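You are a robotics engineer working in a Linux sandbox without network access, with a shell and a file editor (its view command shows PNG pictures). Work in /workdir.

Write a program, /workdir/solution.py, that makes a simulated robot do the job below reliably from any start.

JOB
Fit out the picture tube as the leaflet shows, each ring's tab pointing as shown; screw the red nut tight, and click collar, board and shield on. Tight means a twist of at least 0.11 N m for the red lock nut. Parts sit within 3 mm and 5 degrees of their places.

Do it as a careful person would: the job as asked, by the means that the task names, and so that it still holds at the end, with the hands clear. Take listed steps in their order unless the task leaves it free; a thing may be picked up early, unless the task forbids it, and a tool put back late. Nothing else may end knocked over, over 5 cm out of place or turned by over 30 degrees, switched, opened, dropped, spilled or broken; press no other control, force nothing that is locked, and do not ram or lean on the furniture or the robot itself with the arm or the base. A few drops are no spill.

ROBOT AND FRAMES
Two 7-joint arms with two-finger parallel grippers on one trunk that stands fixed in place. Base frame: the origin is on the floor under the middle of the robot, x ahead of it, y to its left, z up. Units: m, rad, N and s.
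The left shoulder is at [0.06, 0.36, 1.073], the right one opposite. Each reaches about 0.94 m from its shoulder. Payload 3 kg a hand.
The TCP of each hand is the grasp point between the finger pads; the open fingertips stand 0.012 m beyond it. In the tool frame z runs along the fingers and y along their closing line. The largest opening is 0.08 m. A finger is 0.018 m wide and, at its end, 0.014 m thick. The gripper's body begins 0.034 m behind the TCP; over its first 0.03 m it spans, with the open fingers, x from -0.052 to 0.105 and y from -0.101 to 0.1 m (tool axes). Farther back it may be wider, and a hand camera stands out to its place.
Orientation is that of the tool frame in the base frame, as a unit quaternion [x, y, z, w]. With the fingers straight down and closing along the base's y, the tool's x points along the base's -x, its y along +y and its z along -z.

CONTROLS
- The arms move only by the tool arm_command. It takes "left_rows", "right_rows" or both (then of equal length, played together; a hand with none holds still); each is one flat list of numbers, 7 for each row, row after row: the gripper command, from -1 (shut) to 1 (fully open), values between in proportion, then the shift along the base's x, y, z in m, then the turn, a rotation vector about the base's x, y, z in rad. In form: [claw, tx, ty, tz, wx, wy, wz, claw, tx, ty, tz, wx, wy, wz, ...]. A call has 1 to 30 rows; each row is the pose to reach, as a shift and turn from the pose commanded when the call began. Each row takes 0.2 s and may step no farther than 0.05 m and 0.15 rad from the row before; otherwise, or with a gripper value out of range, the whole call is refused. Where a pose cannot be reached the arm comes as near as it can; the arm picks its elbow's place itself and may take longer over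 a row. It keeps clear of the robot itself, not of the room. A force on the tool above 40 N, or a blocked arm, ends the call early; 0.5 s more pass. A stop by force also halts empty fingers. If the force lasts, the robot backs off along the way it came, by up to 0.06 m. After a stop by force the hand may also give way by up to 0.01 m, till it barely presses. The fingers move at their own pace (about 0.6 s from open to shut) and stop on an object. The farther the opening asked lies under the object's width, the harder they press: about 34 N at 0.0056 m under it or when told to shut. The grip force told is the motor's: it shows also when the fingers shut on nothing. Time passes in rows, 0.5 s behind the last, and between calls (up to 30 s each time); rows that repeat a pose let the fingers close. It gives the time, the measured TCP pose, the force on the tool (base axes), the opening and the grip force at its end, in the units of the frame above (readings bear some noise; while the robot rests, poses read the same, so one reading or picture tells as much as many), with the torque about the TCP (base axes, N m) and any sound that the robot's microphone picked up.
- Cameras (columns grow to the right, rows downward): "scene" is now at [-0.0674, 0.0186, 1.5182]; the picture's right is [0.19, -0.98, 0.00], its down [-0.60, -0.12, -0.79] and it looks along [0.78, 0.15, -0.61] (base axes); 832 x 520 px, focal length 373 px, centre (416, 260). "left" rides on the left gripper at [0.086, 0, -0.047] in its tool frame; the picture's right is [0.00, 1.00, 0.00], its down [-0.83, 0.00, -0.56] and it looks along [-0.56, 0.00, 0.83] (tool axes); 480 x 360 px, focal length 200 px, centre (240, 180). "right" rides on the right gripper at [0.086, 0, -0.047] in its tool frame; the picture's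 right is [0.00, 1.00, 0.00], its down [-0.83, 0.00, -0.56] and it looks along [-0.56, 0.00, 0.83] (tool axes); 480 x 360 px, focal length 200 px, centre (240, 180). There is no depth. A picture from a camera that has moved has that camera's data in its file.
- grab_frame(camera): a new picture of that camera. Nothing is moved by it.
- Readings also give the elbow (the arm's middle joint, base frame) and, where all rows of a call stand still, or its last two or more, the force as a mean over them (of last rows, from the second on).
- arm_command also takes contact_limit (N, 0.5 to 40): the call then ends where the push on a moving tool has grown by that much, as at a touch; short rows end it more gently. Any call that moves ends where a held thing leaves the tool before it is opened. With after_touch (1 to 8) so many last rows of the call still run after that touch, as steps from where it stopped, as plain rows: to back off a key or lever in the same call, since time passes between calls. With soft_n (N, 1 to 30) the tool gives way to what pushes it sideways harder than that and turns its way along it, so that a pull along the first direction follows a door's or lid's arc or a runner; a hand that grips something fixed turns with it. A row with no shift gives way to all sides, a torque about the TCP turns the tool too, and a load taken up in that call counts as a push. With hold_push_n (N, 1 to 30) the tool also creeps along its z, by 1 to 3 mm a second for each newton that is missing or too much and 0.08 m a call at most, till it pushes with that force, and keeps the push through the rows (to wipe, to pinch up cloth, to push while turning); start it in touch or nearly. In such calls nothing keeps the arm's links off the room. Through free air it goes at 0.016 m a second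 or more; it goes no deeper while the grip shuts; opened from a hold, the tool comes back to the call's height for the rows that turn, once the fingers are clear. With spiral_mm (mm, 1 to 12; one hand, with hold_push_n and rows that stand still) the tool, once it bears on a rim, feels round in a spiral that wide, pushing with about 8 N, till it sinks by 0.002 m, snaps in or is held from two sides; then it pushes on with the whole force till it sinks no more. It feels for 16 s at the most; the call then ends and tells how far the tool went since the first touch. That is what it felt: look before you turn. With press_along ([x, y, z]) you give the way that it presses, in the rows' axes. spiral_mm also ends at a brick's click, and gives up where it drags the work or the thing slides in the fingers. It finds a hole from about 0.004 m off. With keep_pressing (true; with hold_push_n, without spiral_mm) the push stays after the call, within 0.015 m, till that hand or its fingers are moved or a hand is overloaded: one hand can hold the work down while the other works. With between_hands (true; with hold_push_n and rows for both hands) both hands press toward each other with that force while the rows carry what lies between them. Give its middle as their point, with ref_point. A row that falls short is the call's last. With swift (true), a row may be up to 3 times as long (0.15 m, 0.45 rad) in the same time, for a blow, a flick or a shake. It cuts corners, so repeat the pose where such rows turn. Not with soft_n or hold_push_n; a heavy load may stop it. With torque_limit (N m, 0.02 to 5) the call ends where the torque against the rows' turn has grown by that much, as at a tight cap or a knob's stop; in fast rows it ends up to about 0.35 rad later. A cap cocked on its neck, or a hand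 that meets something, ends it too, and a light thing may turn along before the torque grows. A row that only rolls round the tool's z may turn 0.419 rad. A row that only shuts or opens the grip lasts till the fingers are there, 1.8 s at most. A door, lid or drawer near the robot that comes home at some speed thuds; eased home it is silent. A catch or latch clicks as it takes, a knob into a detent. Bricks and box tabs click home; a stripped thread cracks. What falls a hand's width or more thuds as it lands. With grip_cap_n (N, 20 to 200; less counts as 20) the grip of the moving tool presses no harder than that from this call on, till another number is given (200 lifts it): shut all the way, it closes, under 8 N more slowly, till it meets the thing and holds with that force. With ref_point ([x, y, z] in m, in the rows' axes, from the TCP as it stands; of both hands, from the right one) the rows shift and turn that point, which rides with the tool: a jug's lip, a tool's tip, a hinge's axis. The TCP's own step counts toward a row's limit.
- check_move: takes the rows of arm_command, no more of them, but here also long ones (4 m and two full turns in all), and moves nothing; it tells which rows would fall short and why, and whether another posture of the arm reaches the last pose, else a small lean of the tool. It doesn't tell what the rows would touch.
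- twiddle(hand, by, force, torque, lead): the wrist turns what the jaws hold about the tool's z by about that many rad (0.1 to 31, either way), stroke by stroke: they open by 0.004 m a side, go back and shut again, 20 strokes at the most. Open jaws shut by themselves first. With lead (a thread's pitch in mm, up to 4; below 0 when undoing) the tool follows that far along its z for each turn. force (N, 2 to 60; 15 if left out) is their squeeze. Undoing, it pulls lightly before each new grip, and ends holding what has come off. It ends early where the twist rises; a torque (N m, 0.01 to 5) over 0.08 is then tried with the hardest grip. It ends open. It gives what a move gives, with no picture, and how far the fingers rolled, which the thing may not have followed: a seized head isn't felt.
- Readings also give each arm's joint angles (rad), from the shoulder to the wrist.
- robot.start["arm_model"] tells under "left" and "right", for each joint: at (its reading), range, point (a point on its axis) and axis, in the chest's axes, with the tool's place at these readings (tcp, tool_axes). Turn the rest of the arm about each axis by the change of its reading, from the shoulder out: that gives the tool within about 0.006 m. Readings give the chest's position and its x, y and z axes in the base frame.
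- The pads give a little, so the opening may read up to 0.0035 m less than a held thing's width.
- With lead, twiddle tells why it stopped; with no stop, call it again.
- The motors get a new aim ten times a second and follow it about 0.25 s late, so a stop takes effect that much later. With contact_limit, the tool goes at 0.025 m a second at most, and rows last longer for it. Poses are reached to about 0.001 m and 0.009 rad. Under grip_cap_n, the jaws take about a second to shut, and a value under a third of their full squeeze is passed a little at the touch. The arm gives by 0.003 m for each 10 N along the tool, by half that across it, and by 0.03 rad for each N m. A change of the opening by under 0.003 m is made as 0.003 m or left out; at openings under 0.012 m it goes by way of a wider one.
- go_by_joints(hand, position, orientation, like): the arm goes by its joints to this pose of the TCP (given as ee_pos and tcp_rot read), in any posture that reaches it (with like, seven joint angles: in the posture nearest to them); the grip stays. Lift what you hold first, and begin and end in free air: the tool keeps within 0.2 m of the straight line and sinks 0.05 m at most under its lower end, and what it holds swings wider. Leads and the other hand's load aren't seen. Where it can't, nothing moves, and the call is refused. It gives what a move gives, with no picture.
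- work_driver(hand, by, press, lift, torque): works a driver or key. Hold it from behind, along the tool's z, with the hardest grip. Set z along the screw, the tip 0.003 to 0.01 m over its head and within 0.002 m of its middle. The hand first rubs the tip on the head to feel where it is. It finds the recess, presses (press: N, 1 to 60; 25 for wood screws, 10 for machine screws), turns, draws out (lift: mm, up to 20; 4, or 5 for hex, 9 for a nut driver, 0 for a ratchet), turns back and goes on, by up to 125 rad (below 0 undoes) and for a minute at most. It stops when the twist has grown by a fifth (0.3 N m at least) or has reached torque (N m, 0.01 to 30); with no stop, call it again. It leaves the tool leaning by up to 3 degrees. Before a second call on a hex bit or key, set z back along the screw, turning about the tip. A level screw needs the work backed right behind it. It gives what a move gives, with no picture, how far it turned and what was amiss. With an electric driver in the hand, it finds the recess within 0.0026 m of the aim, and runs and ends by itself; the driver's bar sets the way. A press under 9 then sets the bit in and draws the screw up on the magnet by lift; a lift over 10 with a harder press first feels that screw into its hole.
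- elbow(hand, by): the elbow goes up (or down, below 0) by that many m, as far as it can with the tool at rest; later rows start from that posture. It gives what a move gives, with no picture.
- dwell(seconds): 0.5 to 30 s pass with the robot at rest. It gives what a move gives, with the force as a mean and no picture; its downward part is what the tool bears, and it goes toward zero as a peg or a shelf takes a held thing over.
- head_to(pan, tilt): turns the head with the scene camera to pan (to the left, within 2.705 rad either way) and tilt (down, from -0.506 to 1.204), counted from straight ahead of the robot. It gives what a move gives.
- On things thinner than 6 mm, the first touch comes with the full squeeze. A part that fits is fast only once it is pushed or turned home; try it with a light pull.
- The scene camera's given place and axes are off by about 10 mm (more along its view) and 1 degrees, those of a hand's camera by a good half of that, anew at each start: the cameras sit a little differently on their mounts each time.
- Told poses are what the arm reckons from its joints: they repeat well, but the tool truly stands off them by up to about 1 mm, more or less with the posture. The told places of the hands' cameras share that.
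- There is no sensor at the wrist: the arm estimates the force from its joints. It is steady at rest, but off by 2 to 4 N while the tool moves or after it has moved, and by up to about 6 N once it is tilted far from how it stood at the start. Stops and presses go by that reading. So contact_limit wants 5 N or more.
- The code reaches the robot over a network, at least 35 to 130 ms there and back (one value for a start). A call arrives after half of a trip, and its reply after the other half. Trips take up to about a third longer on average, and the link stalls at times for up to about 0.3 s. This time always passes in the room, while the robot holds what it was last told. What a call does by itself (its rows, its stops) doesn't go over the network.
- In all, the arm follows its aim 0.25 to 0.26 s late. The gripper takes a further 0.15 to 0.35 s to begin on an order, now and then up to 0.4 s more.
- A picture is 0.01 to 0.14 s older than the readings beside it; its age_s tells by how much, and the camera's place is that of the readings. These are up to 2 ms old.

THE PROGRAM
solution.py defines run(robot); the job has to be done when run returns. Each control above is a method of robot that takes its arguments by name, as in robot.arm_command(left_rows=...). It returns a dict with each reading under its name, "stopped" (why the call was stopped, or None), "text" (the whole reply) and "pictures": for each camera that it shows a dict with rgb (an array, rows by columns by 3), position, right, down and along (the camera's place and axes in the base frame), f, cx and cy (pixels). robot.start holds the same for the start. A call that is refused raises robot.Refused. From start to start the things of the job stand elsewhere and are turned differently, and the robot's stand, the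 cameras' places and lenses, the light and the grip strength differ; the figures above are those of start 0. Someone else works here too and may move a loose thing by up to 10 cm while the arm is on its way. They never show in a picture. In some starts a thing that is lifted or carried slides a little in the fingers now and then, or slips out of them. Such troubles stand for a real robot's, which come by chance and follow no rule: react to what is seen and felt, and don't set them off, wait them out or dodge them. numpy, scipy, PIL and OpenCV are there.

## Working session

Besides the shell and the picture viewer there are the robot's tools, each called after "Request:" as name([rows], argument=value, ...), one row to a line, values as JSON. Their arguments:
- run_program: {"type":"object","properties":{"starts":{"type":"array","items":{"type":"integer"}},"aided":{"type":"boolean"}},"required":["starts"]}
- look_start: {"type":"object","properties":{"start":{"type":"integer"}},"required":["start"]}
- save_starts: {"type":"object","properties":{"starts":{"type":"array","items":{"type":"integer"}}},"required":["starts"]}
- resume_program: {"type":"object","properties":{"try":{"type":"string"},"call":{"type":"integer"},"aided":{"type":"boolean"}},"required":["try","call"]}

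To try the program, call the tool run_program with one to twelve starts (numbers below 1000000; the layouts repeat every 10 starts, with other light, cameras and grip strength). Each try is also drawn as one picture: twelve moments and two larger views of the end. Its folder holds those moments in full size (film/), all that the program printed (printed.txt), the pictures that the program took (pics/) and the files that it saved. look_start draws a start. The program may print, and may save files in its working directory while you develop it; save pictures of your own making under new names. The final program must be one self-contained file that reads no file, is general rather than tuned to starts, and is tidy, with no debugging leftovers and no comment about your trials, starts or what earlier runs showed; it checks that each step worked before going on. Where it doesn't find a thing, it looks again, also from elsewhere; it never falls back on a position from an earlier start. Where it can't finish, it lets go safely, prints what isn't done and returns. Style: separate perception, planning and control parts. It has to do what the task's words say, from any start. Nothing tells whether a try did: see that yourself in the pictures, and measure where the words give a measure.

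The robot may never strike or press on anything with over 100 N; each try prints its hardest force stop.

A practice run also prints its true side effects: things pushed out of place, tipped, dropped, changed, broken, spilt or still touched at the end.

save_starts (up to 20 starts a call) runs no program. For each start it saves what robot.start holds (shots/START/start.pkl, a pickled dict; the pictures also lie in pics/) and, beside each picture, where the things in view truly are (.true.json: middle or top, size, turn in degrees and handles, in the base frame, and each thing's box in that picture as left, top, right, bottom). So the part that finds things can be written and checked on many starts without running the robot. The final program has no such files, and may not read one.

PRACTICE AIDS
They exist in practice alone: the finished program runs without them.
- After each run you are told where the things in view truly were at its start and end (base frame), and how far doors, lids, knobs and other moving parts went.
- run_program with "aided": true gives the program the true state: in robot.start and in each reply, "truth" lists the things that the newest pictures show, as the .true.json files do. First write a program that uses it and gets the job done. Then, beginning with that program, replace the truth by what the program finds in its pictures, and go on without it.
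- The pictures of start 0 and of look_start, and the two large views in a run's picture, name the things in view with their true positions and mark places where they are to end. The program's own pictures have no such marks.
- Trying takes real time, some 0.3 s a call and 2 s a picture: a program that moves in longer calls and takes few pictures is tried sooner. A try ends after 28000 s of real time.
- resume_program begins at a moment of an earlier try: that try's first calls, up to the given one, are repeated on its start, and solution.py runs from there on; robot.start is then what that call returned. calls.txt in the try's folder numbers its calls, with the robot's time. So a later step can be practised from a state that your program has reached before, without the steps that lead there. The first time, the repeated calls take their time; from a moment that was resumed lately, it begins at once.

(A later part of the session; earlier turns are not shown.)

```bash
cd /workdir; cat drop.py mkdrop.sh drops.py dlog.py; cat dbg.py; python3 drops.py 31
```

```text
# ---- drop test (practice only) ----
_rng = np.random.default_rng()
class _T: armed = None; done = set(); p = 0.6; kinds = None
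_travel = Arm.travel
def _tr(self, tools):
    part = self.load
    if _T.armed is not None and part is _T.armed and len(tools) > 4:
        _T.armed = None; _T.done.add(id(part)); k = int(_rng.integers(1, len(tools)))
        rows = []
        for i, t in enumerate(tools[:k + 3]):
            rows += [-1.0 if i < k else float(min((self.gap + 0.008) / 0.04 - 1, 1)), *map(float, step_between(self.aim, t))]
        try: self.link.call('arm_command', **{self.hand + '_rows': rows})
        except Failed as e: _log('NOTE no drop', e); return _travel(self, tools)
        self.aim, self.opening, self.parked = self.tool, 0, False
        part.frame, part.lost, self.load = self.tool @ self.grip, True, None
        self.set_fingers(0)
        _log('NOTE DROPPED', part.kind.name, 'row %d/%d' % (k, len(tools)), np.round(tools[k][:3, 3] * 1000), 'rel tube', np.round(apply(inverse(_D.job.scene.tube.frame), tools[k][:3, 3]) * 1000))
        raise Failed('the %s was dropped' % part.kind.name)
    return _travel(self, tools)
Arm.travel = _tr
_lu = Job.line_up
def _l(self, arm, turn):
    part = arm.load
    if id(part) not in _T.done:
        _T.done.add(id(part))
        if _rng.random() < _T.p and (not _T.kinds or part.kind.name in _T.kinds): _T.armed = part
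    return _lu(self, arm, turn)
Job.line_up = _l
def _jr(self):
    self.survey(); self.gauge_tube(); sc = self.scene
    board = sc.parts[10]
    for i, part in enumerate(sc.parts):
        self.link.clicked = False
        trouble = self.persist(self.attempt, part, 5)
        if trouble:
            print('GAVE UP', part.kind.name, trouble); _log('NOTE GAVE UP', part.kind.name, trouble)
            if part.kind in (YOKE, BOARD): return
            sc.loose.remove(part)
            if 2 <= i <= 7:
                for q in sc.parts[i + 1:9]: q.seat = raised(q.seat, -4.2 * MM)
            continue
        sc.mount(part)
        if part.kind in (COIL, YOKE): self.persist(self.lay_ready, board, 2)
Job.run = _jr
#!/bin/bash
cd /workdir && ./build.sh && cat lib.py dbg.py drop.py > solution.py && echo "$1" >> solution.py && python3 -c "import solution"
"list the drops of a run: where each came to rest"
import sys,re,glob
from off import *
def drops(run):
    out=[]
    for d in sorted(glob.glob('/workdir/runs/%03d_start*'%run)):
        try: L=open(d+'/log.txt').read().split('\n')
        except FileNotFoundError: continue
        for i,l in enumerate(L):
            m=re.search(r'NOTE DROPPED (.*?) row (\S+) .*rel tube \[(.*)\]',l)
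            if not m: continue
            name=m[1]; res='ok'; first=None; tries=0; cf=[]; ft=[]
            for x in L[i+1:]:
                if 'NOTE DROPPED' in x: break
                if 'GAVE UP' in x: res=x.split('GAVE UP')[1][len(name)+1:][:40]; break
                if 'ATTEMPT' in x:
                    if name not in x: break
                    tries+=1
                k=re.search(r'(find_things|confirm|fitted_pose) v(\d+)',x)
                if k: (ft if k[1]=='find_things' else cf).append((k[1],int(k[2])))
            out.append(dict(d=d,name=name,row=m[2],rel=m[3],res=res,tries=tries,ft=ft,cf=cf,call=int(re.search(r' c(\d+)',l)[1])))
    return out
def rest(x):
    "state after the first search, index of the part, and its truth"
    if not x['ft']: return None
    st,(ns,ar,_)=P(x['d'],'find_things%03d'%x['ft'][0][1])
    i=[k for k in range(12) if st['loose'][k]][0]
    vs=[V(x['d'],n,st) for n in ns]; T=[t for v in vs for t in v.truth or [] if t['name']==TN[x['name']]]
    others=[f[:3,3] for k,f in enumerate(st['frames'][2:14]) if k!=i and f is not None and LEAFLET[k][0].name==x['name']]
    tube=st['frames'][0]
    T=[t for t in T if all(norm((t['centre']-o)[:2])>0.006 for o in others) and not (x['name']=='spacer' and t['centre'][2]>1.0 and norm((t['centre']-tube[:3,3])[:2])<0.004)]
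    return st,i,vs,(T[-1] if T else None)
if __name__=='__main__':
    for k,x in enumerate(drops(int(sys.argv[1]))):
        r=rest(x); s=''
        if r:
            st,i,vs,t=r
            if t: s='at %s tube-rel %s tilt %d'%(np.round(np.array(t['centre'])*1000).astype(int),np.round(apply(inverse(st['frames'][0]),np.array(t['centre']))*1000).astype(int),t['tilt'])
        print(k,x['d'].split('start')[1],x['name'],x['row'],s,'tries',x['tries'],x['res'])
import sys,re
from drops import *
X=drops(int(sys.argv[1]))
for k in map(int,sys.argv[2].split(',')):
    x=X[k]; L=open(x['d']+'/log.txt').read().split('\n'); i=[n for n,l in enumerate(L) if 'NOTE DROPPED' in l and ' c%d '%x['call'] in l][0]
    print('==',k,x['d'][-11:]); n=0
    for l in L[i:]:
        if re.search(r'go_by|track_tube|RECOVER|ATTEMPT|APPROACH|find_things|FIND',l) and 'LOST' not in l[-40:]: continue
        l=re.sub(r' +',' ',l).replace("arm_com ","").replace("{'contact_limit': 6}","cl").replace("stopped in row","row").replace(" (right hand)","").replace(" (left hand)","")
        print(l[:int(sys.argv[4]) if len(sys.argv)>4 else 185]); n+=1
        if n>=int(sys.argv[3]): break


# ---- development wrapper (never in the final file) ----
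import pickle, time as _time, sys as _sys, traceback as _tb
np.set_printoptions(precision=1, suppress=True, linewidth=200)
_TN = {'tube': 'picture tube', 'coil': 'blue degaussing coil', 'yoke': 'deflection yoke', 'purple ring': 'purple magnet ring', 'green ring': 'green magnet ring', 'yellow ring': 'yellow magnet ring', 'spacer': 'white spacer', 'nut': 'red lock nut', 'collar': 'steel neck collar', 'board': 'brown neck board', 'shield': 'tin shield', 'ring board': 'ring board', 'yoke rest': 'yoke rest', 'board rest': 'board rest'}
class _D: truth = []; n = 0; t = 0; calls = 0; log = None; job = None; depth = 0
def _log(*a):
    if _D.log is None: _D.log = open('log.txt', 'w')
    print('%4.0f c%-3d' % (_D.t, _D.calls) + ' ' * _D.depth, *a, file=_D.log, flush=True)
def _err(kind, frame):
    if frame is None: return 'None'
    T = [t for t in _D.truth or [] if t['name'] == _TN[kind.name]]
    s = '%s y%.0f t%.0f' % (np.round(frame[:3, 3] * 1000, 1).tolist(), yaw_of(frame) / DEG, tilt_of(frame) / DEG)
    if not T: return s
    lo, hi = kind.skin.min(0), kind.skin.max(0); m = (lo + hi) / 2
    if kind.name == 'yoke': m = np.array([0, 0, 0.035])
    if kind.name == 'tube': m = np.array([0, 0, 0.108])
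    c = apply(frame, m); t = min(T, key=lambda t: norm(t['centre'] - c))
    return s + ' ERR %s yaw %.0f tilt %d' % ((c - t['centre']) * 1000, wrap(yaw_of(frame) - (t['yaw'] - 90) * DEG, kind.period) / DEG if kind.period else 0, t['tilt'])
_call = Link.call
def _c(self, control, **a):
    r = _call(self, control, **a); _D.calls += 1; _D.t = r.get('time', _D.t)
    if control == 'grab_frame': _D.truth = r.get('truth')
    else:
        h = a.get('hand') or ('left' if 'left_rows' in a else 'right')
        x = [l.split("joints allow a turn about the tool's z of: ")[0][:130] if 'joints allow' not in l or control != 'twiddle' else l[-130:] for l in r['text'].split('\n') if 'joints allow' not in l or control == 'twiddle']
        x = [l for l in x if not l.startswith('stops so far')]
        x = [l[:130].replace('the force on the tool changed by as much as was asked', 'TOUCH').split('; the commanded')[0] for l in x if not l.startswith(('left_', 'right_', 'time', 'chest', 'head'))]
        o = {k: v for k, v in a.items() if not k.endswith('rows') and k not in ('press_along', 'hand')}
        e = r[h + '_elbow']; _D.elb = min(getattr(_D, 'elb', 0), e[1])
        if control == 'go_by_joints': o = {}; _D.elbows = getattr(_D, 'elbows', 0) + 1
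        if x or o: _log(' ', h[0], control[:7], o, np.round(np.array(r[h + '_ee_pos']) * 1000, 1).tolist(), 'F', r[h + '_contact_force'], 'gap', r[h + '_finger_gap'], 'J3', r[h + '_joint angles'][2], x)
    return r
Link.call = _c
_view = Arm.view
def _v(self, picture=None):
    v = _view(self, picture); _D.n += 1; v.n = _D.n
    pickle.dump((dict(rgb=v.rgb, f=v.focal, cx=240., cy=180., position=v.told[:3, 3], right=v.told[:3, 0], down=v.told[:3, 1], along=v.told[:3, 2]), v.hand, v.tool, v.gap, _D.truth), open('v%03d.pkl' % _D.n, 'wb'))
    return v
Arm.view = _v
def _state():
    j = _D.job; sc = j.scene
    return dict(mount=j.calibration.mount, tint=j.calibration.tint, table=(sc.table.frame, sc.table.half), frames=[None if t.frame is None else t.frame.copy() for t in [sc.tube, sc.stands[0], *sc.parts, *sc.stands[1:]]], loose=[p in sc.loose for p in sc.parts], lost=[t.lost for t in [sc.tube, sc.stands[0], *sc.parts, *sc.stands[1:]]])
def _wrap(name, before, after):
    f = globals()[name]
    def g(*a, **k):
        b = before(*a, **k); st = _state(); t0 = _time.process_time(); _D.fits = []; r = f(*a, **k)
        pickle.dump((st, b), open('%s%03d.pkl' % (name, _D.n), 'wb'))
        _log(name, 'v%d' % _D.n, after(r, *a, **k), '|', ' '.join('%.2f/%.2f' % x for x in _D.fits[:8])); return r
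    globals()[name] = g
_fit = Fit.__init__
def _fi(self, *a, **k): _fit(self, *a, **k); _D.fits.append((self.score, self.support))
Fit.__init__ = _fi; _D.fits = []
_ix = lambda p: _D.job.scene.parts.index(p)
_wrap('confirm', lambda sc, p, vs: (_ix(p), [v.n for v in vs], [v.n for v in p.views]), lambda r, sc, p, vs: '%s %s%s' % (p.kind.name, _err(p.kind, p.frame), ' LOST' * int(p.lost)))
_wrap('held_pose', lambda sc, p, g, v: (_ix(p), g, v.n), lambda r, sc, p, g, v: '%s %s d%s' % (p.kind.name, _err(p.kind, v.tool @ (g if r is None else r)), 'NONE' if r is None else step_between(g, r) / np.repeat([MM, DEG], 3)))
_wrap('track_tube', lambda sc, vs, sl, *a: ([v.n for v in vs], sl), lambda r, sc, *a: _err(sc.tube.kind, sc.tube.frame) + ' LOST' * int(sc.tube.lost))
_wrap('fitted_pose', lambda sc, p, g, vs: (_ix(p), g, [v.n for v in vs]), lambda r, sc, p, g, vs: '%s %s off%s' % (p.kind.name, _err(p.kind, r), '' if r is None else step_between(g, r) / np.repeat([MM, DEG], 3)))
_wrap('find_things', lambda sc, th, vs, ar: ([v.n for v in vs], (ar.frame, ar.half), [t.kind.name for t in th]), lambda r, sc, th, vs, ar: '; '.join('%s %s' % (t.kind.name, 'LOST' if t.lost else np.round(t.frame[:3, 3] * 1000).astype(int).tolist()) for t in th))
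def _step(name):
    f = getattr(Job, name)
    def g(self, *a):
        d = []
        for x in a:
            if isinstance(x, Part): d.append(x.kind.name)
            if isinstance(x, Transfer): d.append('%s yaw %.0f lean %.0f cost %.1f goal %s' % (x.arm.hand, x.grasp.yaw / DEG, x.grasp.lean / DEG, x.cost, np.round(x.goal[:3, 3], 3).tolist()))
            if isinstance(x, Drag): d.append('%s shift %s turn %.0f' % (x.arm.hand, x.shift * 1000, x.turn / DEG))
        if name != 'go': _log(name.upper(), *d)
        _D.depth += 1
        try: return f(self, *a)
        except Failed as e:
            if not hasattr(e, 'seen'): e.seen = 1; _log('FAILED', e); print('%.0f %s: %s' % (_D.t, name, str(e)[:110]))
            raise
        finally: _D.depth -= 1
    setattr(Job, name, g)
for _n in ('go', 'survey', 'find', 'gauge_tube', 'take', 'set_down', 'drag', 'line_up', 'put_on', 'tighten', 'attempt', 'recover', 'approach', 'turn_tab', 'centre', 'press_home'):
    if hasattr(Job, _n): _step(_n)
_init = Job.__init__
def _i(self, robot): _D.job = self; _init(self, robot); pickle.dump(robot.start, open('start.pkl', 'wb'))
Job.__init__ = _i
_sv = Job.survey
def _s(self):
    _sv(self); sc = self.scene
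    pickle.dump(((sc.table.frame, sc.table.half), (sc.clutter.corner, np.float16(sc.clutter.grid)), [(b.frame, b.kind.shape[0].low, b.kind.shape[0].high) for b in sc.fixtures]), open('room.pkl', 'wb'))
Job.survey = _s
_run = run
def run(robot):
    t0 = _time.process_time()
    try: _run(robot)
    except Exception: print(_tb.format_exc()[-900:])
    print('cpu %.0f views %d elbow %.3f x%d loose %s' % (_time.process_time() - t0, _D.n, _D.elb, getattr(_D, 'elbows', 0), [p.kind.name for p in _D.job.scene.loose]))
0 1 spacer 4/15 at [725 -92 870] tube-rel [-12 288  10] tilt 0 tries 4  the spacer is out of reach
1 1 spacer 11/12  tries 1 ok
2 1 spacer 9/10  tries 3 ok
3 1 collar 3/16 at [ 682 -174  879] tube-rel [ 25 372  20] tilt 24 tries 1 ok
4 11 coil 12/13  tries 1 ok
5 11 spacer 4/14 at [717 -86 870] tube-rel [ -7 281  10] tilt 0 tries 4  the spacer is out of reach
6 11 green ring 7/13 at [666  81 874] tube-rel [ 55 117  14] tilt 42 tries 1  the green ring was not found
7 11 yellow ring 2/17 at [ 671 -105  876] tube-rel [ 38 303  16] tilt 19 tries 4  the yellow ring is out of reach
8 11 spacer 10/12  tries 4  the spacer is out of reach
9 11 nut 2/15 at [ 746 -165  879] tube-rel [-40 358  19] tilt 19 tries 3  the tube was not found
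10 15 coil 1/17 at [688 397 865] tube-rel [-263  -34    5] tilt 0 tries 2 ok
11 15 spacer 10/14 at [ 716 -130  878] tube-rel [258  49  18] tilt 24 tries 2 ok
12 15 spacer 12/13  tries 2  the left arm did not get through (stopp
13 16 coil 6/22 at [655 386 865] tube-rel [ -27 -234    4] tilt 0 tries 2 ok
14 16 purple ring 17/18  tries 1 ok
15 16 spacer 13/14  tries 4  the spacer is out of reach
16 16 green ring 3/13 at [657 -94 879] tube-rel [ 17 244  19] tilt 19 tries 4  the green ring is out of reach
17 16 spacer 2/13 at [711 -92 876] tube-rel [-38 247  16] tilt 20 tries 4  the tube does not show where it stood
18 16 yellow ring 5/19 at [ 650 -123  876] tube-rel [ 26 272  16] tilt 19 tries 4  the yellow ring is not in its place
19 16 spacer 6/11 at [694 -83 870] tube-rel [-22 236  10] tilt 180 tries 4  the spacer is not in its place
20 16 nut 19/21 at [677 330 864] tube-rel [ -44 -176    3] tilt 0 tries 3  the nut slipped out of the fingers
21 5 yoke 4/14 at [669 397 898] tube-rel [-260  -54   38] tilt 4 tries 1 ok
22 5 spacer 8/13 at [696  23 862] tube-rel [108  13   2] tilt 180 tries 4  the spacer is out of reach
23 5 green ring 14/17 at [753 -45 878] tube-rel [170  77  18] tilt 153 tries 1 ok
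24 5 spacer 6/14 at [747 -74 870] tube-rel [199  73  10] tilt 0 tries 4  the spacer is out of reach
25 5 yellow ring 13/29 at [693 -50 876] tube-rel [181  17  16] tilt 18 tries 1 ok
26 5 spacer 4/14 at [629 -61 870] tube-rel [199 -45  10] tilt 0 tries 1 ok
27 5 nut 5/12 at [730 -47 878] tube-rel [174  55  18] tilt 17 tries 4  the nut is not in its place
28 5 collar 2/12 at [ 705 -203  877] tube-rel [332  46  17] tilt 16 tries 1 ok
29 5 board 13/16 at [715 267 871] tube-rel [-136    6   11] tilt 0 tries 1 ok
30 5 shield 18/33 at [ 838 -161  879] tube-rel [275 174  19] tilt 125 tries 4  the shield is out of reach
31 6 yoke 15/18 at [622 407 888] tube-rel [   5 -259   27] tilt 113 tries 1  the yoke was not found
32 7 coil 6/13 at [ 725 -127  876] tube-rel [  64 -194   16] tilt 7 tries 1 ok
33 7 yoke 1/44 at [ 806 -224  898] tube-rel [ -63 -195   39] tilt 4 tries 2 ok
34 7 purple ring 2/19 at [ 481 -426  878] tube-rel [-13 185  19] tilt 0 tries 1 ok
35 7 spacer 6/15 at [ 503 -478  877] tube-rel [-67 200  18] tilt 21 tries 4  the spacer is out of reach
36 7 green ring 2/13 at [ 436 -475  878] tube-rel [-22 250  19] tilt 0 tries 1 ok
37 7 spacer 1/13 at [ 491 -527  878] tube-rel [-98 241  19] tilt 0 tries 2 ok
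38 7 yellow ring 11/17 at [ 537 -406  866] tube-rel [-33 129   7] tilt 167 tries 4  the yellow ring is out of reach
39 7 spacer 8/12  tries 4  the fingers did not close on the spacer
40 7 nut 5/16 at [ 445 -559  879] tube-rel [-95 296  20] tilt 21 tries 2  the right arm did not get through (stop
41 9 coil 8/13 at [695 359 876] tube-rel [  35 -192   17] tilt 7 tries 1 ok
42 9 yoke 13/21 at [710 482 898] tube-rel [  25 -315   39] tilt 4 tries 1 ok
43 9 spacer 6/13 at [725  33 862] tube-rel [ -7 134   3] tilt 0 tries 4  the fingers met something on the way to
44 9 spacer 1/11 at [735 -21 877] tube-rel [-19 187  18] tilt 21 tries 4  the fingers met something on the way to
45 9 shield 14/18 at [840 -57 880] tube-rel [-125  219   21] tilt 121 tries 1  the shield was not found
```

```bash
cd /workdir; grep -l "slipped" runs/0{1,2,3}*_start*/log.txt 2>/dev/null | while read f; do echo $f $(grep -h "FAILED.*slipped" $f | head -3 | cut -c1-70); done; ls runs | sed 's/_start.*//' | uniq -c | tail -15; cat off.py; cat src/50_kinematics.py
```

```text
runs/022_start27/log.txt 126 c68 FAILED the board slipped out of the fingers
runs/023_start33/log.txt 238 c128 FAILED the yoke slipped out of the fingers
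runs/023_start34/log.txt 570 c316 FAILED the nut slipped out of the fingers 754 c372 FAILED the collar slipped out of the fingers
runs/025_start40/log.txt 344 c185 FAILED the green ring slipped out of the fingers
runs/030_start56/log.txt 529 c298 FAILED the nut slipped out of the fingers
runs/031_start15/log.txt 381 c206 FAILED the green ring slipped out of the fingers
runs/031_start16/log.txt 1562 c819 FAILED the nut slipped out of the fingers
runs/031_start7/log.txt 230 c125 FAILED the yoke slipped out of the fingers
      4 017
      4 018
      4 019
      1 020
      1 021
      8 022
      8 023
      1 024
     10 025
      1 026
      1 027
      1 028
      1 029
     10 030
      8 031
"offline replay helpers"
import glob, pickle, numpy as np, lib
from lib import *
from tools import grid, save, up, overlay
np.set_printoptions(precision=2, suppress=True, linewidth=200)
def D(run,s): return glob.glob('/workdir/runs/%03d_start%d'%(run,s))[0]
def P(d,n): return pickle.load(open(f'{d}/{n}.pkl','rb'))
def V(d,n,st=None):
    p,h,tool,gap,truth=P(d,'v%03d'%n); v=View(p,h,tool,gap); v.truth=truth; v.n=n
    if st:
        c=Calibration(); c.mount=st['mount']; c.tint=st['tint']; c.correct(v)
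    return v
class FakeRobot:
    class Refused(Exception): pass
    def __init__(s,d): s.start=P(d,'start')
def job_at(d,st):
    j=Job(FakeRobot(d)); j.calibration.mount=st['mount']; j.calibration.tint=st['tint']
    sc=j.scene=Scene(Area(*st['table'])); j.planner=Planner(sc,j.arms)
    for t,f,l in zip([sc.tube,sc.stands[0],*sc.parts,*sc.stands[1:]],st['frames'],st['lost']): t.frame,t.lost=f,l
    for p,l in zip(sc.parts,st['loose']):
        if not l: sc.mount(p)
    try:
        _,(corner,g),fx=P(d,'room'); c=Clutter.__new__(Clutter); c.corner,c.grid=corner,np.float64(g); sc.clutter=c
        sc.fixtures=[Body(Kind('leaflet',[Box(None,*np.c_[lo,hi]/MM)]),f) for f,lo,hi in fx]
    except FileNotFoundError: pass
    return j
TN = {'tube': 'picture tube', 'coil': 'blue degaussing coil', 'yoke': 'deflection yoke', 'purple ring': 'purple magnet ring', 'green ring': 'green magnet ring', 'yellow ring': 'yellow magnet ring', 'spacer': 'white spacer', 'nut': 'red lock nut', 'collar': 'steel neck collar', 'board': 'brown neck board', 'shield': 'tin shield', 'ring board': 'ring board'}
def err(kind,frame,truth):
    T=[t for t in truth or [] if t['name']==TN[kind.name]]
    if not T or frame is None: return np.full(4,np.nan)
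    m={'yoke':np.array([0,0,.035]),'tube':np.array([0,0,.108])}.get(kind.name,(kind.skin.min(0)+kind.skin.max(0))/2)
    c=apply(frame,m); t=min(T,key=lambda t:norm(t['centre']-c))
    return np.r_[(c-t['centre'])*1000, wrap(yaw_of(frame)-(t['yaw']-90)*DEG,kind.period)/DEG if kind.period else 0]
def steps(d,name): return [f.split('/')[-1][:-4] for f in sorted(glob.glob(f'{d}/{name}[0-9]*.pkl'))]

def add_stands(j,d):
    "find the rests in an old run's survey"
    st,(ns,ar,_)=P(d,steps(d,'find_things')[0]); j0=job_at(d,P(d,steps(d,'track_tube')[0])[0]); views=[V(d,n,st) for n in ns]
    find_things(j0.scene,j0.scene.stands,views,j0.scene.table)
    for a,b in zip(j.scene.stands,j0.scene.stands): a.frame,a.lost=b.frame,b.lost
    j.scene.clutter=Clutter(views,j.scene.table,j0.scene.others()+j.scene.fixtures)
# ======================================================================================
# Planning
# ======================================================================================

def hand_spheres():
    """Spheres that fill the hand and wrist: x, y, z, radius (tool frame) and the finger they ride on."""
    spheres = [(0, 0, z, radius, 0) for z, radius in ((-135, 52), (-170, 52), (-203, 60), (-237, 58))]
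    spheres += [(87, 0, -49, 22, 0), (78, 0, -76, 18, 0), (50, 0, -90, 16, 0), (0, 68, -122, 25, 0), (0, -68, -122, 25, 0)]
    spheres += [(-44, y, z, 9, 0) for y in (-11, 11) for z in (-52, -73)] + [(-30, 0, -56, 12, 0)]
    for y in np.linspace(-96, 96, 17):
        spheres += [(x, y, -40, 6, 0) for x in (-14, 0, 14)]
    for y in np.linspace(-86, 86, 9):
        spheres += [(x * side, y, z, 17, 0) for x, z in ((10, -58), (16, -83)) for side in (-1, 1)]
    for side in (-1, 1):
        spheres += [(x, side * y, z, 0, side) for x in (-9, 0, 9) for y in (0, 7, 14) for z in (FINGERTIP / MM, 3)]
        spheres += [(0, side * 10, -6, 10, side), (0, side * 14, -16, 12, side), (0, side * 15, -27, 12, side)]
    return np.array(spheres) * [MM, MM, MM, MM, 1]


class Chain:
    """The kinematics and the bulk of one arm, with its elbow up."""

    HAND = hand_spheres()
    # Spheres of the forearm: how far back from the wrist, how far to the inner side, radius.
    FOREARM = np.array([(0, 0, 56), (0, 40, 56), (0, 76, 56), (45, 90, 42), (90, 85, 40), (135, 68, 42),
                        (180, 35, 55), (230, 0, 62), (290, 0, 62)]) * MM
    RADII = np.r_[HAND[:, 3], FOREARM[:, 2], 0.11]
    FREE = [0, 1, 3, 4, 5, 6]

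    def __init__(self, model, chest):
        self.at, self.anchors = np.array(model["at"]), apply(chest, np.array(model["point"]))
        self.axes = unit(np.array(model["axis"])) @ chest[:3, :3].T
        self.tool = chest @ pose(model["tcp"], Rotation.from_matrix(np.transpose(model["tool_axes"])).as_rotvec())
        self.shoulder = self.anchors[0]
        self.inward = -np.sign(model["point"][0][1])
        self.low, self.high = np.array(model["range"]).T + [[0.2], [-0.2]]
        self.low[3], self.low[5] = 0.62, 0.3  # short of the stretched elbow and the straight wrist

    def forward(self, joints):
        """Tool poses, and points on and directions of the joint axes, for rows of joint angles."""
        moved, anchors, axes = np.eye(4)[None], [], []
        for anchor, axis, angles in zip(self.anchors, self.axes, (joints - self.at).T):
            turn = np.tile(np.eye(4), (len(joints), 1, 1))
            turn[:, :3, :3] = Rotation.from_rotvec(np.outer(angles, axis)).as_matrix()
            turn[:, :3, 3] = anchor - turn[:, :3, :3] @ anchor
            moved = moved @ turn
            anchors.append(moved[:, :3, :3] @ anchor + moved[:, :3, 3])
            axes.append(moved[:, :3, :3] @ axis)
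        return moved @ self.tool, np.stack(anchors, 1), np.stack(axes, 1)

    def bearing(self, points):
        return np.arctan2(points[..., 1] - self.shoulder[1], points[..., 0] - self.shoulder[0])

    def solve(self, tools):
        """Joint angles for tool poses, and how awkward they are (infinite where out of reach)."""
        joints = np.tile([0.0, 0.4, 0.0, 1.4, 0.0, 1.2, 0.0], (len(tools), 1))
        joints[:, 0] = self.bearing(tools[:, :3, 3] - 0.2 * tools[:, :3, 2]) * self.axes[0, 2]
        now, _, axes = self.forward(joints)
        roll = now[:, :3, :3].transpose(0, 2, 1) @ tools[:, :3, :3]
        joints[:, 6] = np.arctan2(roll[:, 1, 0] - roll[:, 0, 1], roll[:, 0, 0] + roll[:, 1, 1])
        joints[:, 6] *= (axes[:, 6] * now[:, :3, 2]).sum(1)
        for _ in range(10):
            now, anchors, axes = self.forward(joints)
            turn = Rotation.from_matrix(tools[:, :3, :3] @ now[:, :3, :3].transpose(0, 2, 1)).as_rotvec()
            miss = np.c_[tools[:, :3, 3] - now[:, :3, 3], 0.3 * turn]
            slopes = np.dstack([np.cross(axes, now[:, None, :3, 3] - anchors), 0.3 * axes])[:, self.FREE]
            step = np.linalg.solve(slopes @ slopes.transpose(0, 2, 1) + 2e-5 * np.eye(6), slopes @ miss[..., None])[..., 0]
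            joints[:, self.FREE] += step / np.maximum(np.abs(step).max(1, keepdims=True) / 0.6, 1)
            joints[:, 3] = np.maximum(joints[:, 3], self.low[3] - 0.05)
        middle = (self.low[6] + self.high[6]) / 2
        joints[:, 6] = middle + wrap(joints[:, 6] - middle)
        room = np.minimum(joints - self.low, self.high - joints)
        strain = (np.maximum(1 - room / 0.45, 0) ** 2).sum(1)
        return joints, np.where((norm(miss) < MM) & (room.min(1) > 0), strain, np.inf)

    def spheres(self, joints, gaps):
        """The middles of the spheres with the RADII, for rows of joint angles and finger gaps."""
        tools, anchors, axes = self.forward(joints)
        hand = self.HAND[:, :3] + np.multiply.outer(np.broadcast_to(gaps, len(joints)) / 2, np.outer(self.HAND[:, 4], (0, 1, 0)))
        hand = hand @ tools[:, :3, :3].transpose(0, 2, 1) + tools[:, None, :3, 3]
        back = axes[:, 4] * np.sign((axes[:, 4] * (anchors[:, 3] - anchors[:, 4])).sum(1, keepdims=True))
        forearm = anchors[:, None, 4] + self.FOREARM[:, :2] @ np.stack([back, self.inward * axes[:, 5]], 1)
        return np.concatenate([hand, forearm, anchors[:, None, 3]], 1)
```

```bash
cd /workdir; cat t_sim.py; sed -n 1,110p src/10_geometry.py; cat mkres.py
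```

```text
"kinematic whole-job simulation. usage: t_sim.py layouts seeds [tube|parts]"
import sys,time,os
from off import *
import lib
SRC={0:(30,50),1:(30,51),2:(25,42),3:(30,53),4:(30,54),5:(25,45),6:(30,56),7:(30,57),8:(25,48),9:(25,49)}
class SimArm(Arm):
    tool=property(lambda s:s.aim); joints=property(lambda s:s.chain.solve(s.aim[None])[0][0])
    gap=property(lambda s:s.opening if s.opening>0 else s.width)
    def follow(s,tools,**o): s.aim=list(tools)[-1]; s.parked=False
    def settle(s,t): s.aim=t
    def sink(s,level,beyond=0): s.aim=raised(s.aim,level-s.aim[2,3]); return beyond==8*MM
    def set_fingers(s,o):
        s.opening=o
        if o>0: s.load=None
    def press(s,f,tools=None,**o):
        s.link.clicked=True
        if tools: s.aim=tools[-1]
    def twist(s,*a): return True
    def take_posture(s,j): pass
class SimJob(Job):
    def look(s,arm): return None
    def find(s,t): t.lost=False
    def take(s,part,plan): plan.arm.width=plan.grasp.width; s.out.append('%s:%s%s%.1f'%(part.kind.name[:3],plan.arm.hand[0],'' if plan.fits else '>',plan.cost)); Job.take(s,part,plan)
    def drag(s,part,plan):
        plan.arm.width=0; c=s.link.clicked; Job.drag(s,part,plan); s.link.clicked=c; s.out.append('%s:drag'%part.kind.name[:3])
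        if part.kind is not COIL: part.frame=upright(np.r_[part.frame[:2,3],s.scene.table.level],yaw_of(part.frame)+plan.turn)
    def inspect(s,arm,part):
        part.frame=s.scene.seat_of(part); part.lost=False
        try:
            if part.kind is COIL:
                for k in range(4): part.frame=shifted(s.scene.seat_of(part),2.5*MM*heading(0.5+k*np.pi/2)); s.planner.centring(part)
            if part.kind in RINGS: s.planner.pinch(part,part.frame)
        except Failed as e: s.out.append('(%s)'%e)
        part.frame=s.scene.seat_of(part)
        return True
    def survey(s): pass
    def gauge_tube(s): pass
    def recover(s): 
        s.out.append('RECOVER'); Job.recover(s)
lib.confirm=lambda *a:None; lib.held_pose=lambda *a:None; lib.track_tube=lambda *a:None
def base(L):
    d=D(*SRC[L]); f='v/sim%d.pkl'%L
    if not os.path.exists(f):
        st=P(d,steps(d,'track_tube')[0])[0]; j=job_at(d,st)
        if SRC[L][0]<26: add_stands(j,d)
        sc=j.scene; st['frames']=[t.frame for t in [sc.tube,sc.stands[0],*sc.parts,*sc.stands[1:]]]; st['lost']=[x is None for x in st['frames']]
        pickle.dump((st,sc.clutter.corner,np.float16(sc.clutter.grid)),open(f,'wb'))
    st,c,g=pickle.load(open(f,'rb')); j=job_at(d,st); j.scene.clutter.corner,j.scene.clutter.grid=c,np.float64(g)
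    j.__class__=SimJob; j.out=[]
    for a in j.arms: a.__class__=SimArm; a.aim=j.planner.rest_pose(a); a.parked=True; a.width=0; a.opening=0.04
    return j
def displace(j,t,rng):
    sc=j.scene; f0=t.frame; fl=sc.floor
    for _ in range(500):
        sh=rng.uniform(0.04,0.1)*heading(rng.uniform(0,7)); f=shifted(f0,sh)
        if t is not sc.tube: f=upright(np.r_[f[:2,3],sc.floor(f[None,:3,3])[0]],yaw_of(f0)+rng.uniform(-1,1))
        pts=apply(f,t.kind.skin); low=pts[pts[:,2]<f[2,3]+0.025]
        bodies=[b for b in sc.others(t) if b.kind not in STANDS or t is sc.tube]+sc.fixtures+[Body(POSTS[b.kind],b.frame) for b in sc.stands if b.frame is not None]
        room=min(min(b.distance(pts).min() for b in bodies),sc.clutter.distance(pts).min(),min(Body(t.kind,f).distance(apply(b.frame,b.kind.skin)).min() for b in bodies))
        if room>6*MM and sc.table.inset(pts).min()>0.005 and np.ptp(sc.floor(low))<MM: t.frame=f; return sh
def one(L,seed,mode):
    j=base(L); rng=np.random.default_rng(seed*10+L); t0=time.time(); note=''
    if seed and mode=='tube': note=displace(j,j.scene.tube,rng); note=None if note is None else (note[:2]*1000).round()
    if mode=='parts':
        for i in (1,10,11,0,8,9,2):
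            if not j.scene.burdens(j.scene.parts[i]): displace(j,j.scene.parts[i],rng)
    return j,note
if __name__=='__main__':
  for seed in eval(sys.argv[2]):
    for L in eval(sys.argv[1]):
        j,note=one(L,seed,sys.argv[3]); t0=time.time()
        try: j.run(); j.withdraw(); r='ok'
        except Failed as e: r='FAIL %s'%e
        o=[x for x in j.out if not (x[:3] in('spa','pur','gre','yel','nut','col') and '>' not in x and float(x[5:])<4)] 
        print('L%d s%d'%(L,seed),note,r,'%.0fs'%(time.time()-t0),' '.join(o)[:260],flush=True)
# ======================================================================================
# Geometry
# ======================================================================================

def pose(position=(0, 0, 0), turn=(0, 0, 0)):
    """The pose at `position`, turned by the rotation vector `turn`."""
    result = np.eye(4)
    result[:3, :3] = cv2.Rodrigues(np.array(turn, float))[0]
    result[:3, 3] = position
    return result


def upright(position, yaw=0.0):
    return pose(position, UP * yaw)


def shifted(frame, shift):
    result = frame.copy()
    result[..., :3, 3] += shift
    return result


def raised(frame, height):
    return shifted(frame, np.multiply.outer(height, UP))


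def placed_at(frame, position):
    return shifted(frame, position - frame[:3, 3])


def nudged(frame, step):
    """`frame` shifted by step[:3] and turned about its origin by step[3:], in outer axes."""
    return placed_at(pose(turn=step[3:]) @ frame, frame[:3, 3] + step[:3])


def step_between(start, end):
    """The step for which nudged(start, step) is `end`."""
    turn = Rotation.from_matrix(end[:3, :3] @ start[:3, :3].T).as_rotvec()
    return np.r_[end[:3, 3] - start[:3, 3], turn]


def close(first, second, distance, angle):
    step = step_between(first, second)
    return norm(step[:3]) < distance and norm(step[3:]) < angle


def inverse(frame):
    return np.linalg.inv(frame)


def apply(frame, points):
    return points @ frame[:3, :3].T + frame[:3, 3]


def norm(vectors):
    return np.linalg.norm(vectors, axis=-1)


def unit(vectors):
    return vectors / np.maximum(norm(vectors), 1e-12)[..., None]


def heading(bearing):
    """The level unit vector with that bearing."""
    return np.stack([np.cos(bearing), np.sin(bearing), 0 * bearing], -1)


def wrap(angle, period=2 * np.pi):
    return (angle + period / 2) % period - period / 2


def yaw_of(frame):
    return np.arctan2(frame[1, 0] - frame[0, 1], frame[0, 0] + frame[1, 1])


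def tilt_of(frame):
    return np.arccos(np.clip(frame[2, 2], -1, 1))


def tool_pose(position, yaw=0.0, lean=(0.0, 0.0)):
    """A hand that points down with its camera toward -x, leant about x and y, then turned by `yaw`."""
    return upright(position, yaw) @ pose(turn=(*lean, 0)) @ pose(turn=(0, np.pi, 0))


def yaw_and_lean(tool):
    """The arguments with which tool_pose gives the orientation of `tool`."""
    hand = tool @ pose(turn=(0, np.pi, 0))
    yaw = yaw_of(hand)
    return yaw, Rotation.from_matrix((upright((0, 0, 0), -yaw) @ hand)[:3, :3]).as_rotvec()[:2]


def spread(low, high, spacing):
    """The middles of equal pieces, about `spacing` long, of the range from low to high."""
    count = max(1, int(round((high - low) / spacing)))
    return low + (np.arange(count) + 0.5) * (high - low) / count


class Box:
    """A block with the given x, y and z ranges in mm, turned by `yaw` about the z axis."""

    def __init__(self, colour, x, y, z, yaw=0.0, sharp=True):
        self.colour, self.sharp = colour, sharp
        self.low, self.high = np.array([x, y, z], float).T * MM
        self.axes = upright((0, 0, 0), yaw)[:3, :3]

    def distance(self, points):
        points = points @ self.axes
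        beyond = np.maximum(self.low - points, points - self.high)
        return norm(np.maximum(beyond, 0)) + np.minimum(beyond.max(-1), 0)

"mkres.py run start state_pickle 'code' -> solution.py that resumes with that state"
import sys,base64,zlib,pickle,subprocess,textwrap
subprocess.run('./mk.sh',shell=True)
from off import *
d=D(int(sys.argv[1]),int(sys.argv[2])); st=P(d,sys.argv[3])[0]; start=P(d,'start')
for p in start['pictures'].values(): p['rgb']=None
start.pop('truth',None)
blob=base64.b64encode(zlib.compress(pickle.dumps((st,start,P(d,'room'))))).decode()
open('solution.py','a').write('''
import base64, zlib
_BLOB = %r
class _Proxy:
    def __init__(s, r, start): s.__dict__.update(r=r, start=start)
    def __getattr__(s, k): return getattr(s.r, k)
def run(robot):
    st, start, (tb, (corner, g), fx) = pickle.loads(zlib.decompress(base64.b64decode(_BLOB)))
    job = Job(_Proxy(robot, start)); job.link.readings = robot.start
    job.calibration.mount, job.calibration.tint = st['mount'], st['tint']
    sc = job.scene = Scene(Area(*st['table'])); job.planner = Planner(sc, job.arms); parts = sc.parts
    for t, f, l in zip([sc.tube, sc.stands[0], *sc.parts, *sc.stands[1:]], st['frames'], st['lost']): t.frame, t.lost = f, l
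    for p, l in zip(sc.parts, st['loose']):
        if not l: sc.mount(p)
    c = Clutter.__new__(Clutter); c.corner, c.grid = corner, np.float64(g); sc.clutter = c
    sc.fixtures = [Body(Kind('leaflet', [Box(None, *np.c_[lo, hi] / MM)]), f) for f, lo, hi in fx]
    for a in job.arms: a.aim, a.opening = a.tool, a.gap
    def do(*ix):
        for i in ix:
            job.link.clicked = False; t = job.persist(job.attempt, parts[i], 4)
            if t: raise t
            sc.mount(parts[i])
    try:
%s
    except Exception: print(_tb.format_exc()[-900:])
    job.withdraw()
''' % (blob,textwrap.indent(sys.argv[4],' '*8)))
```

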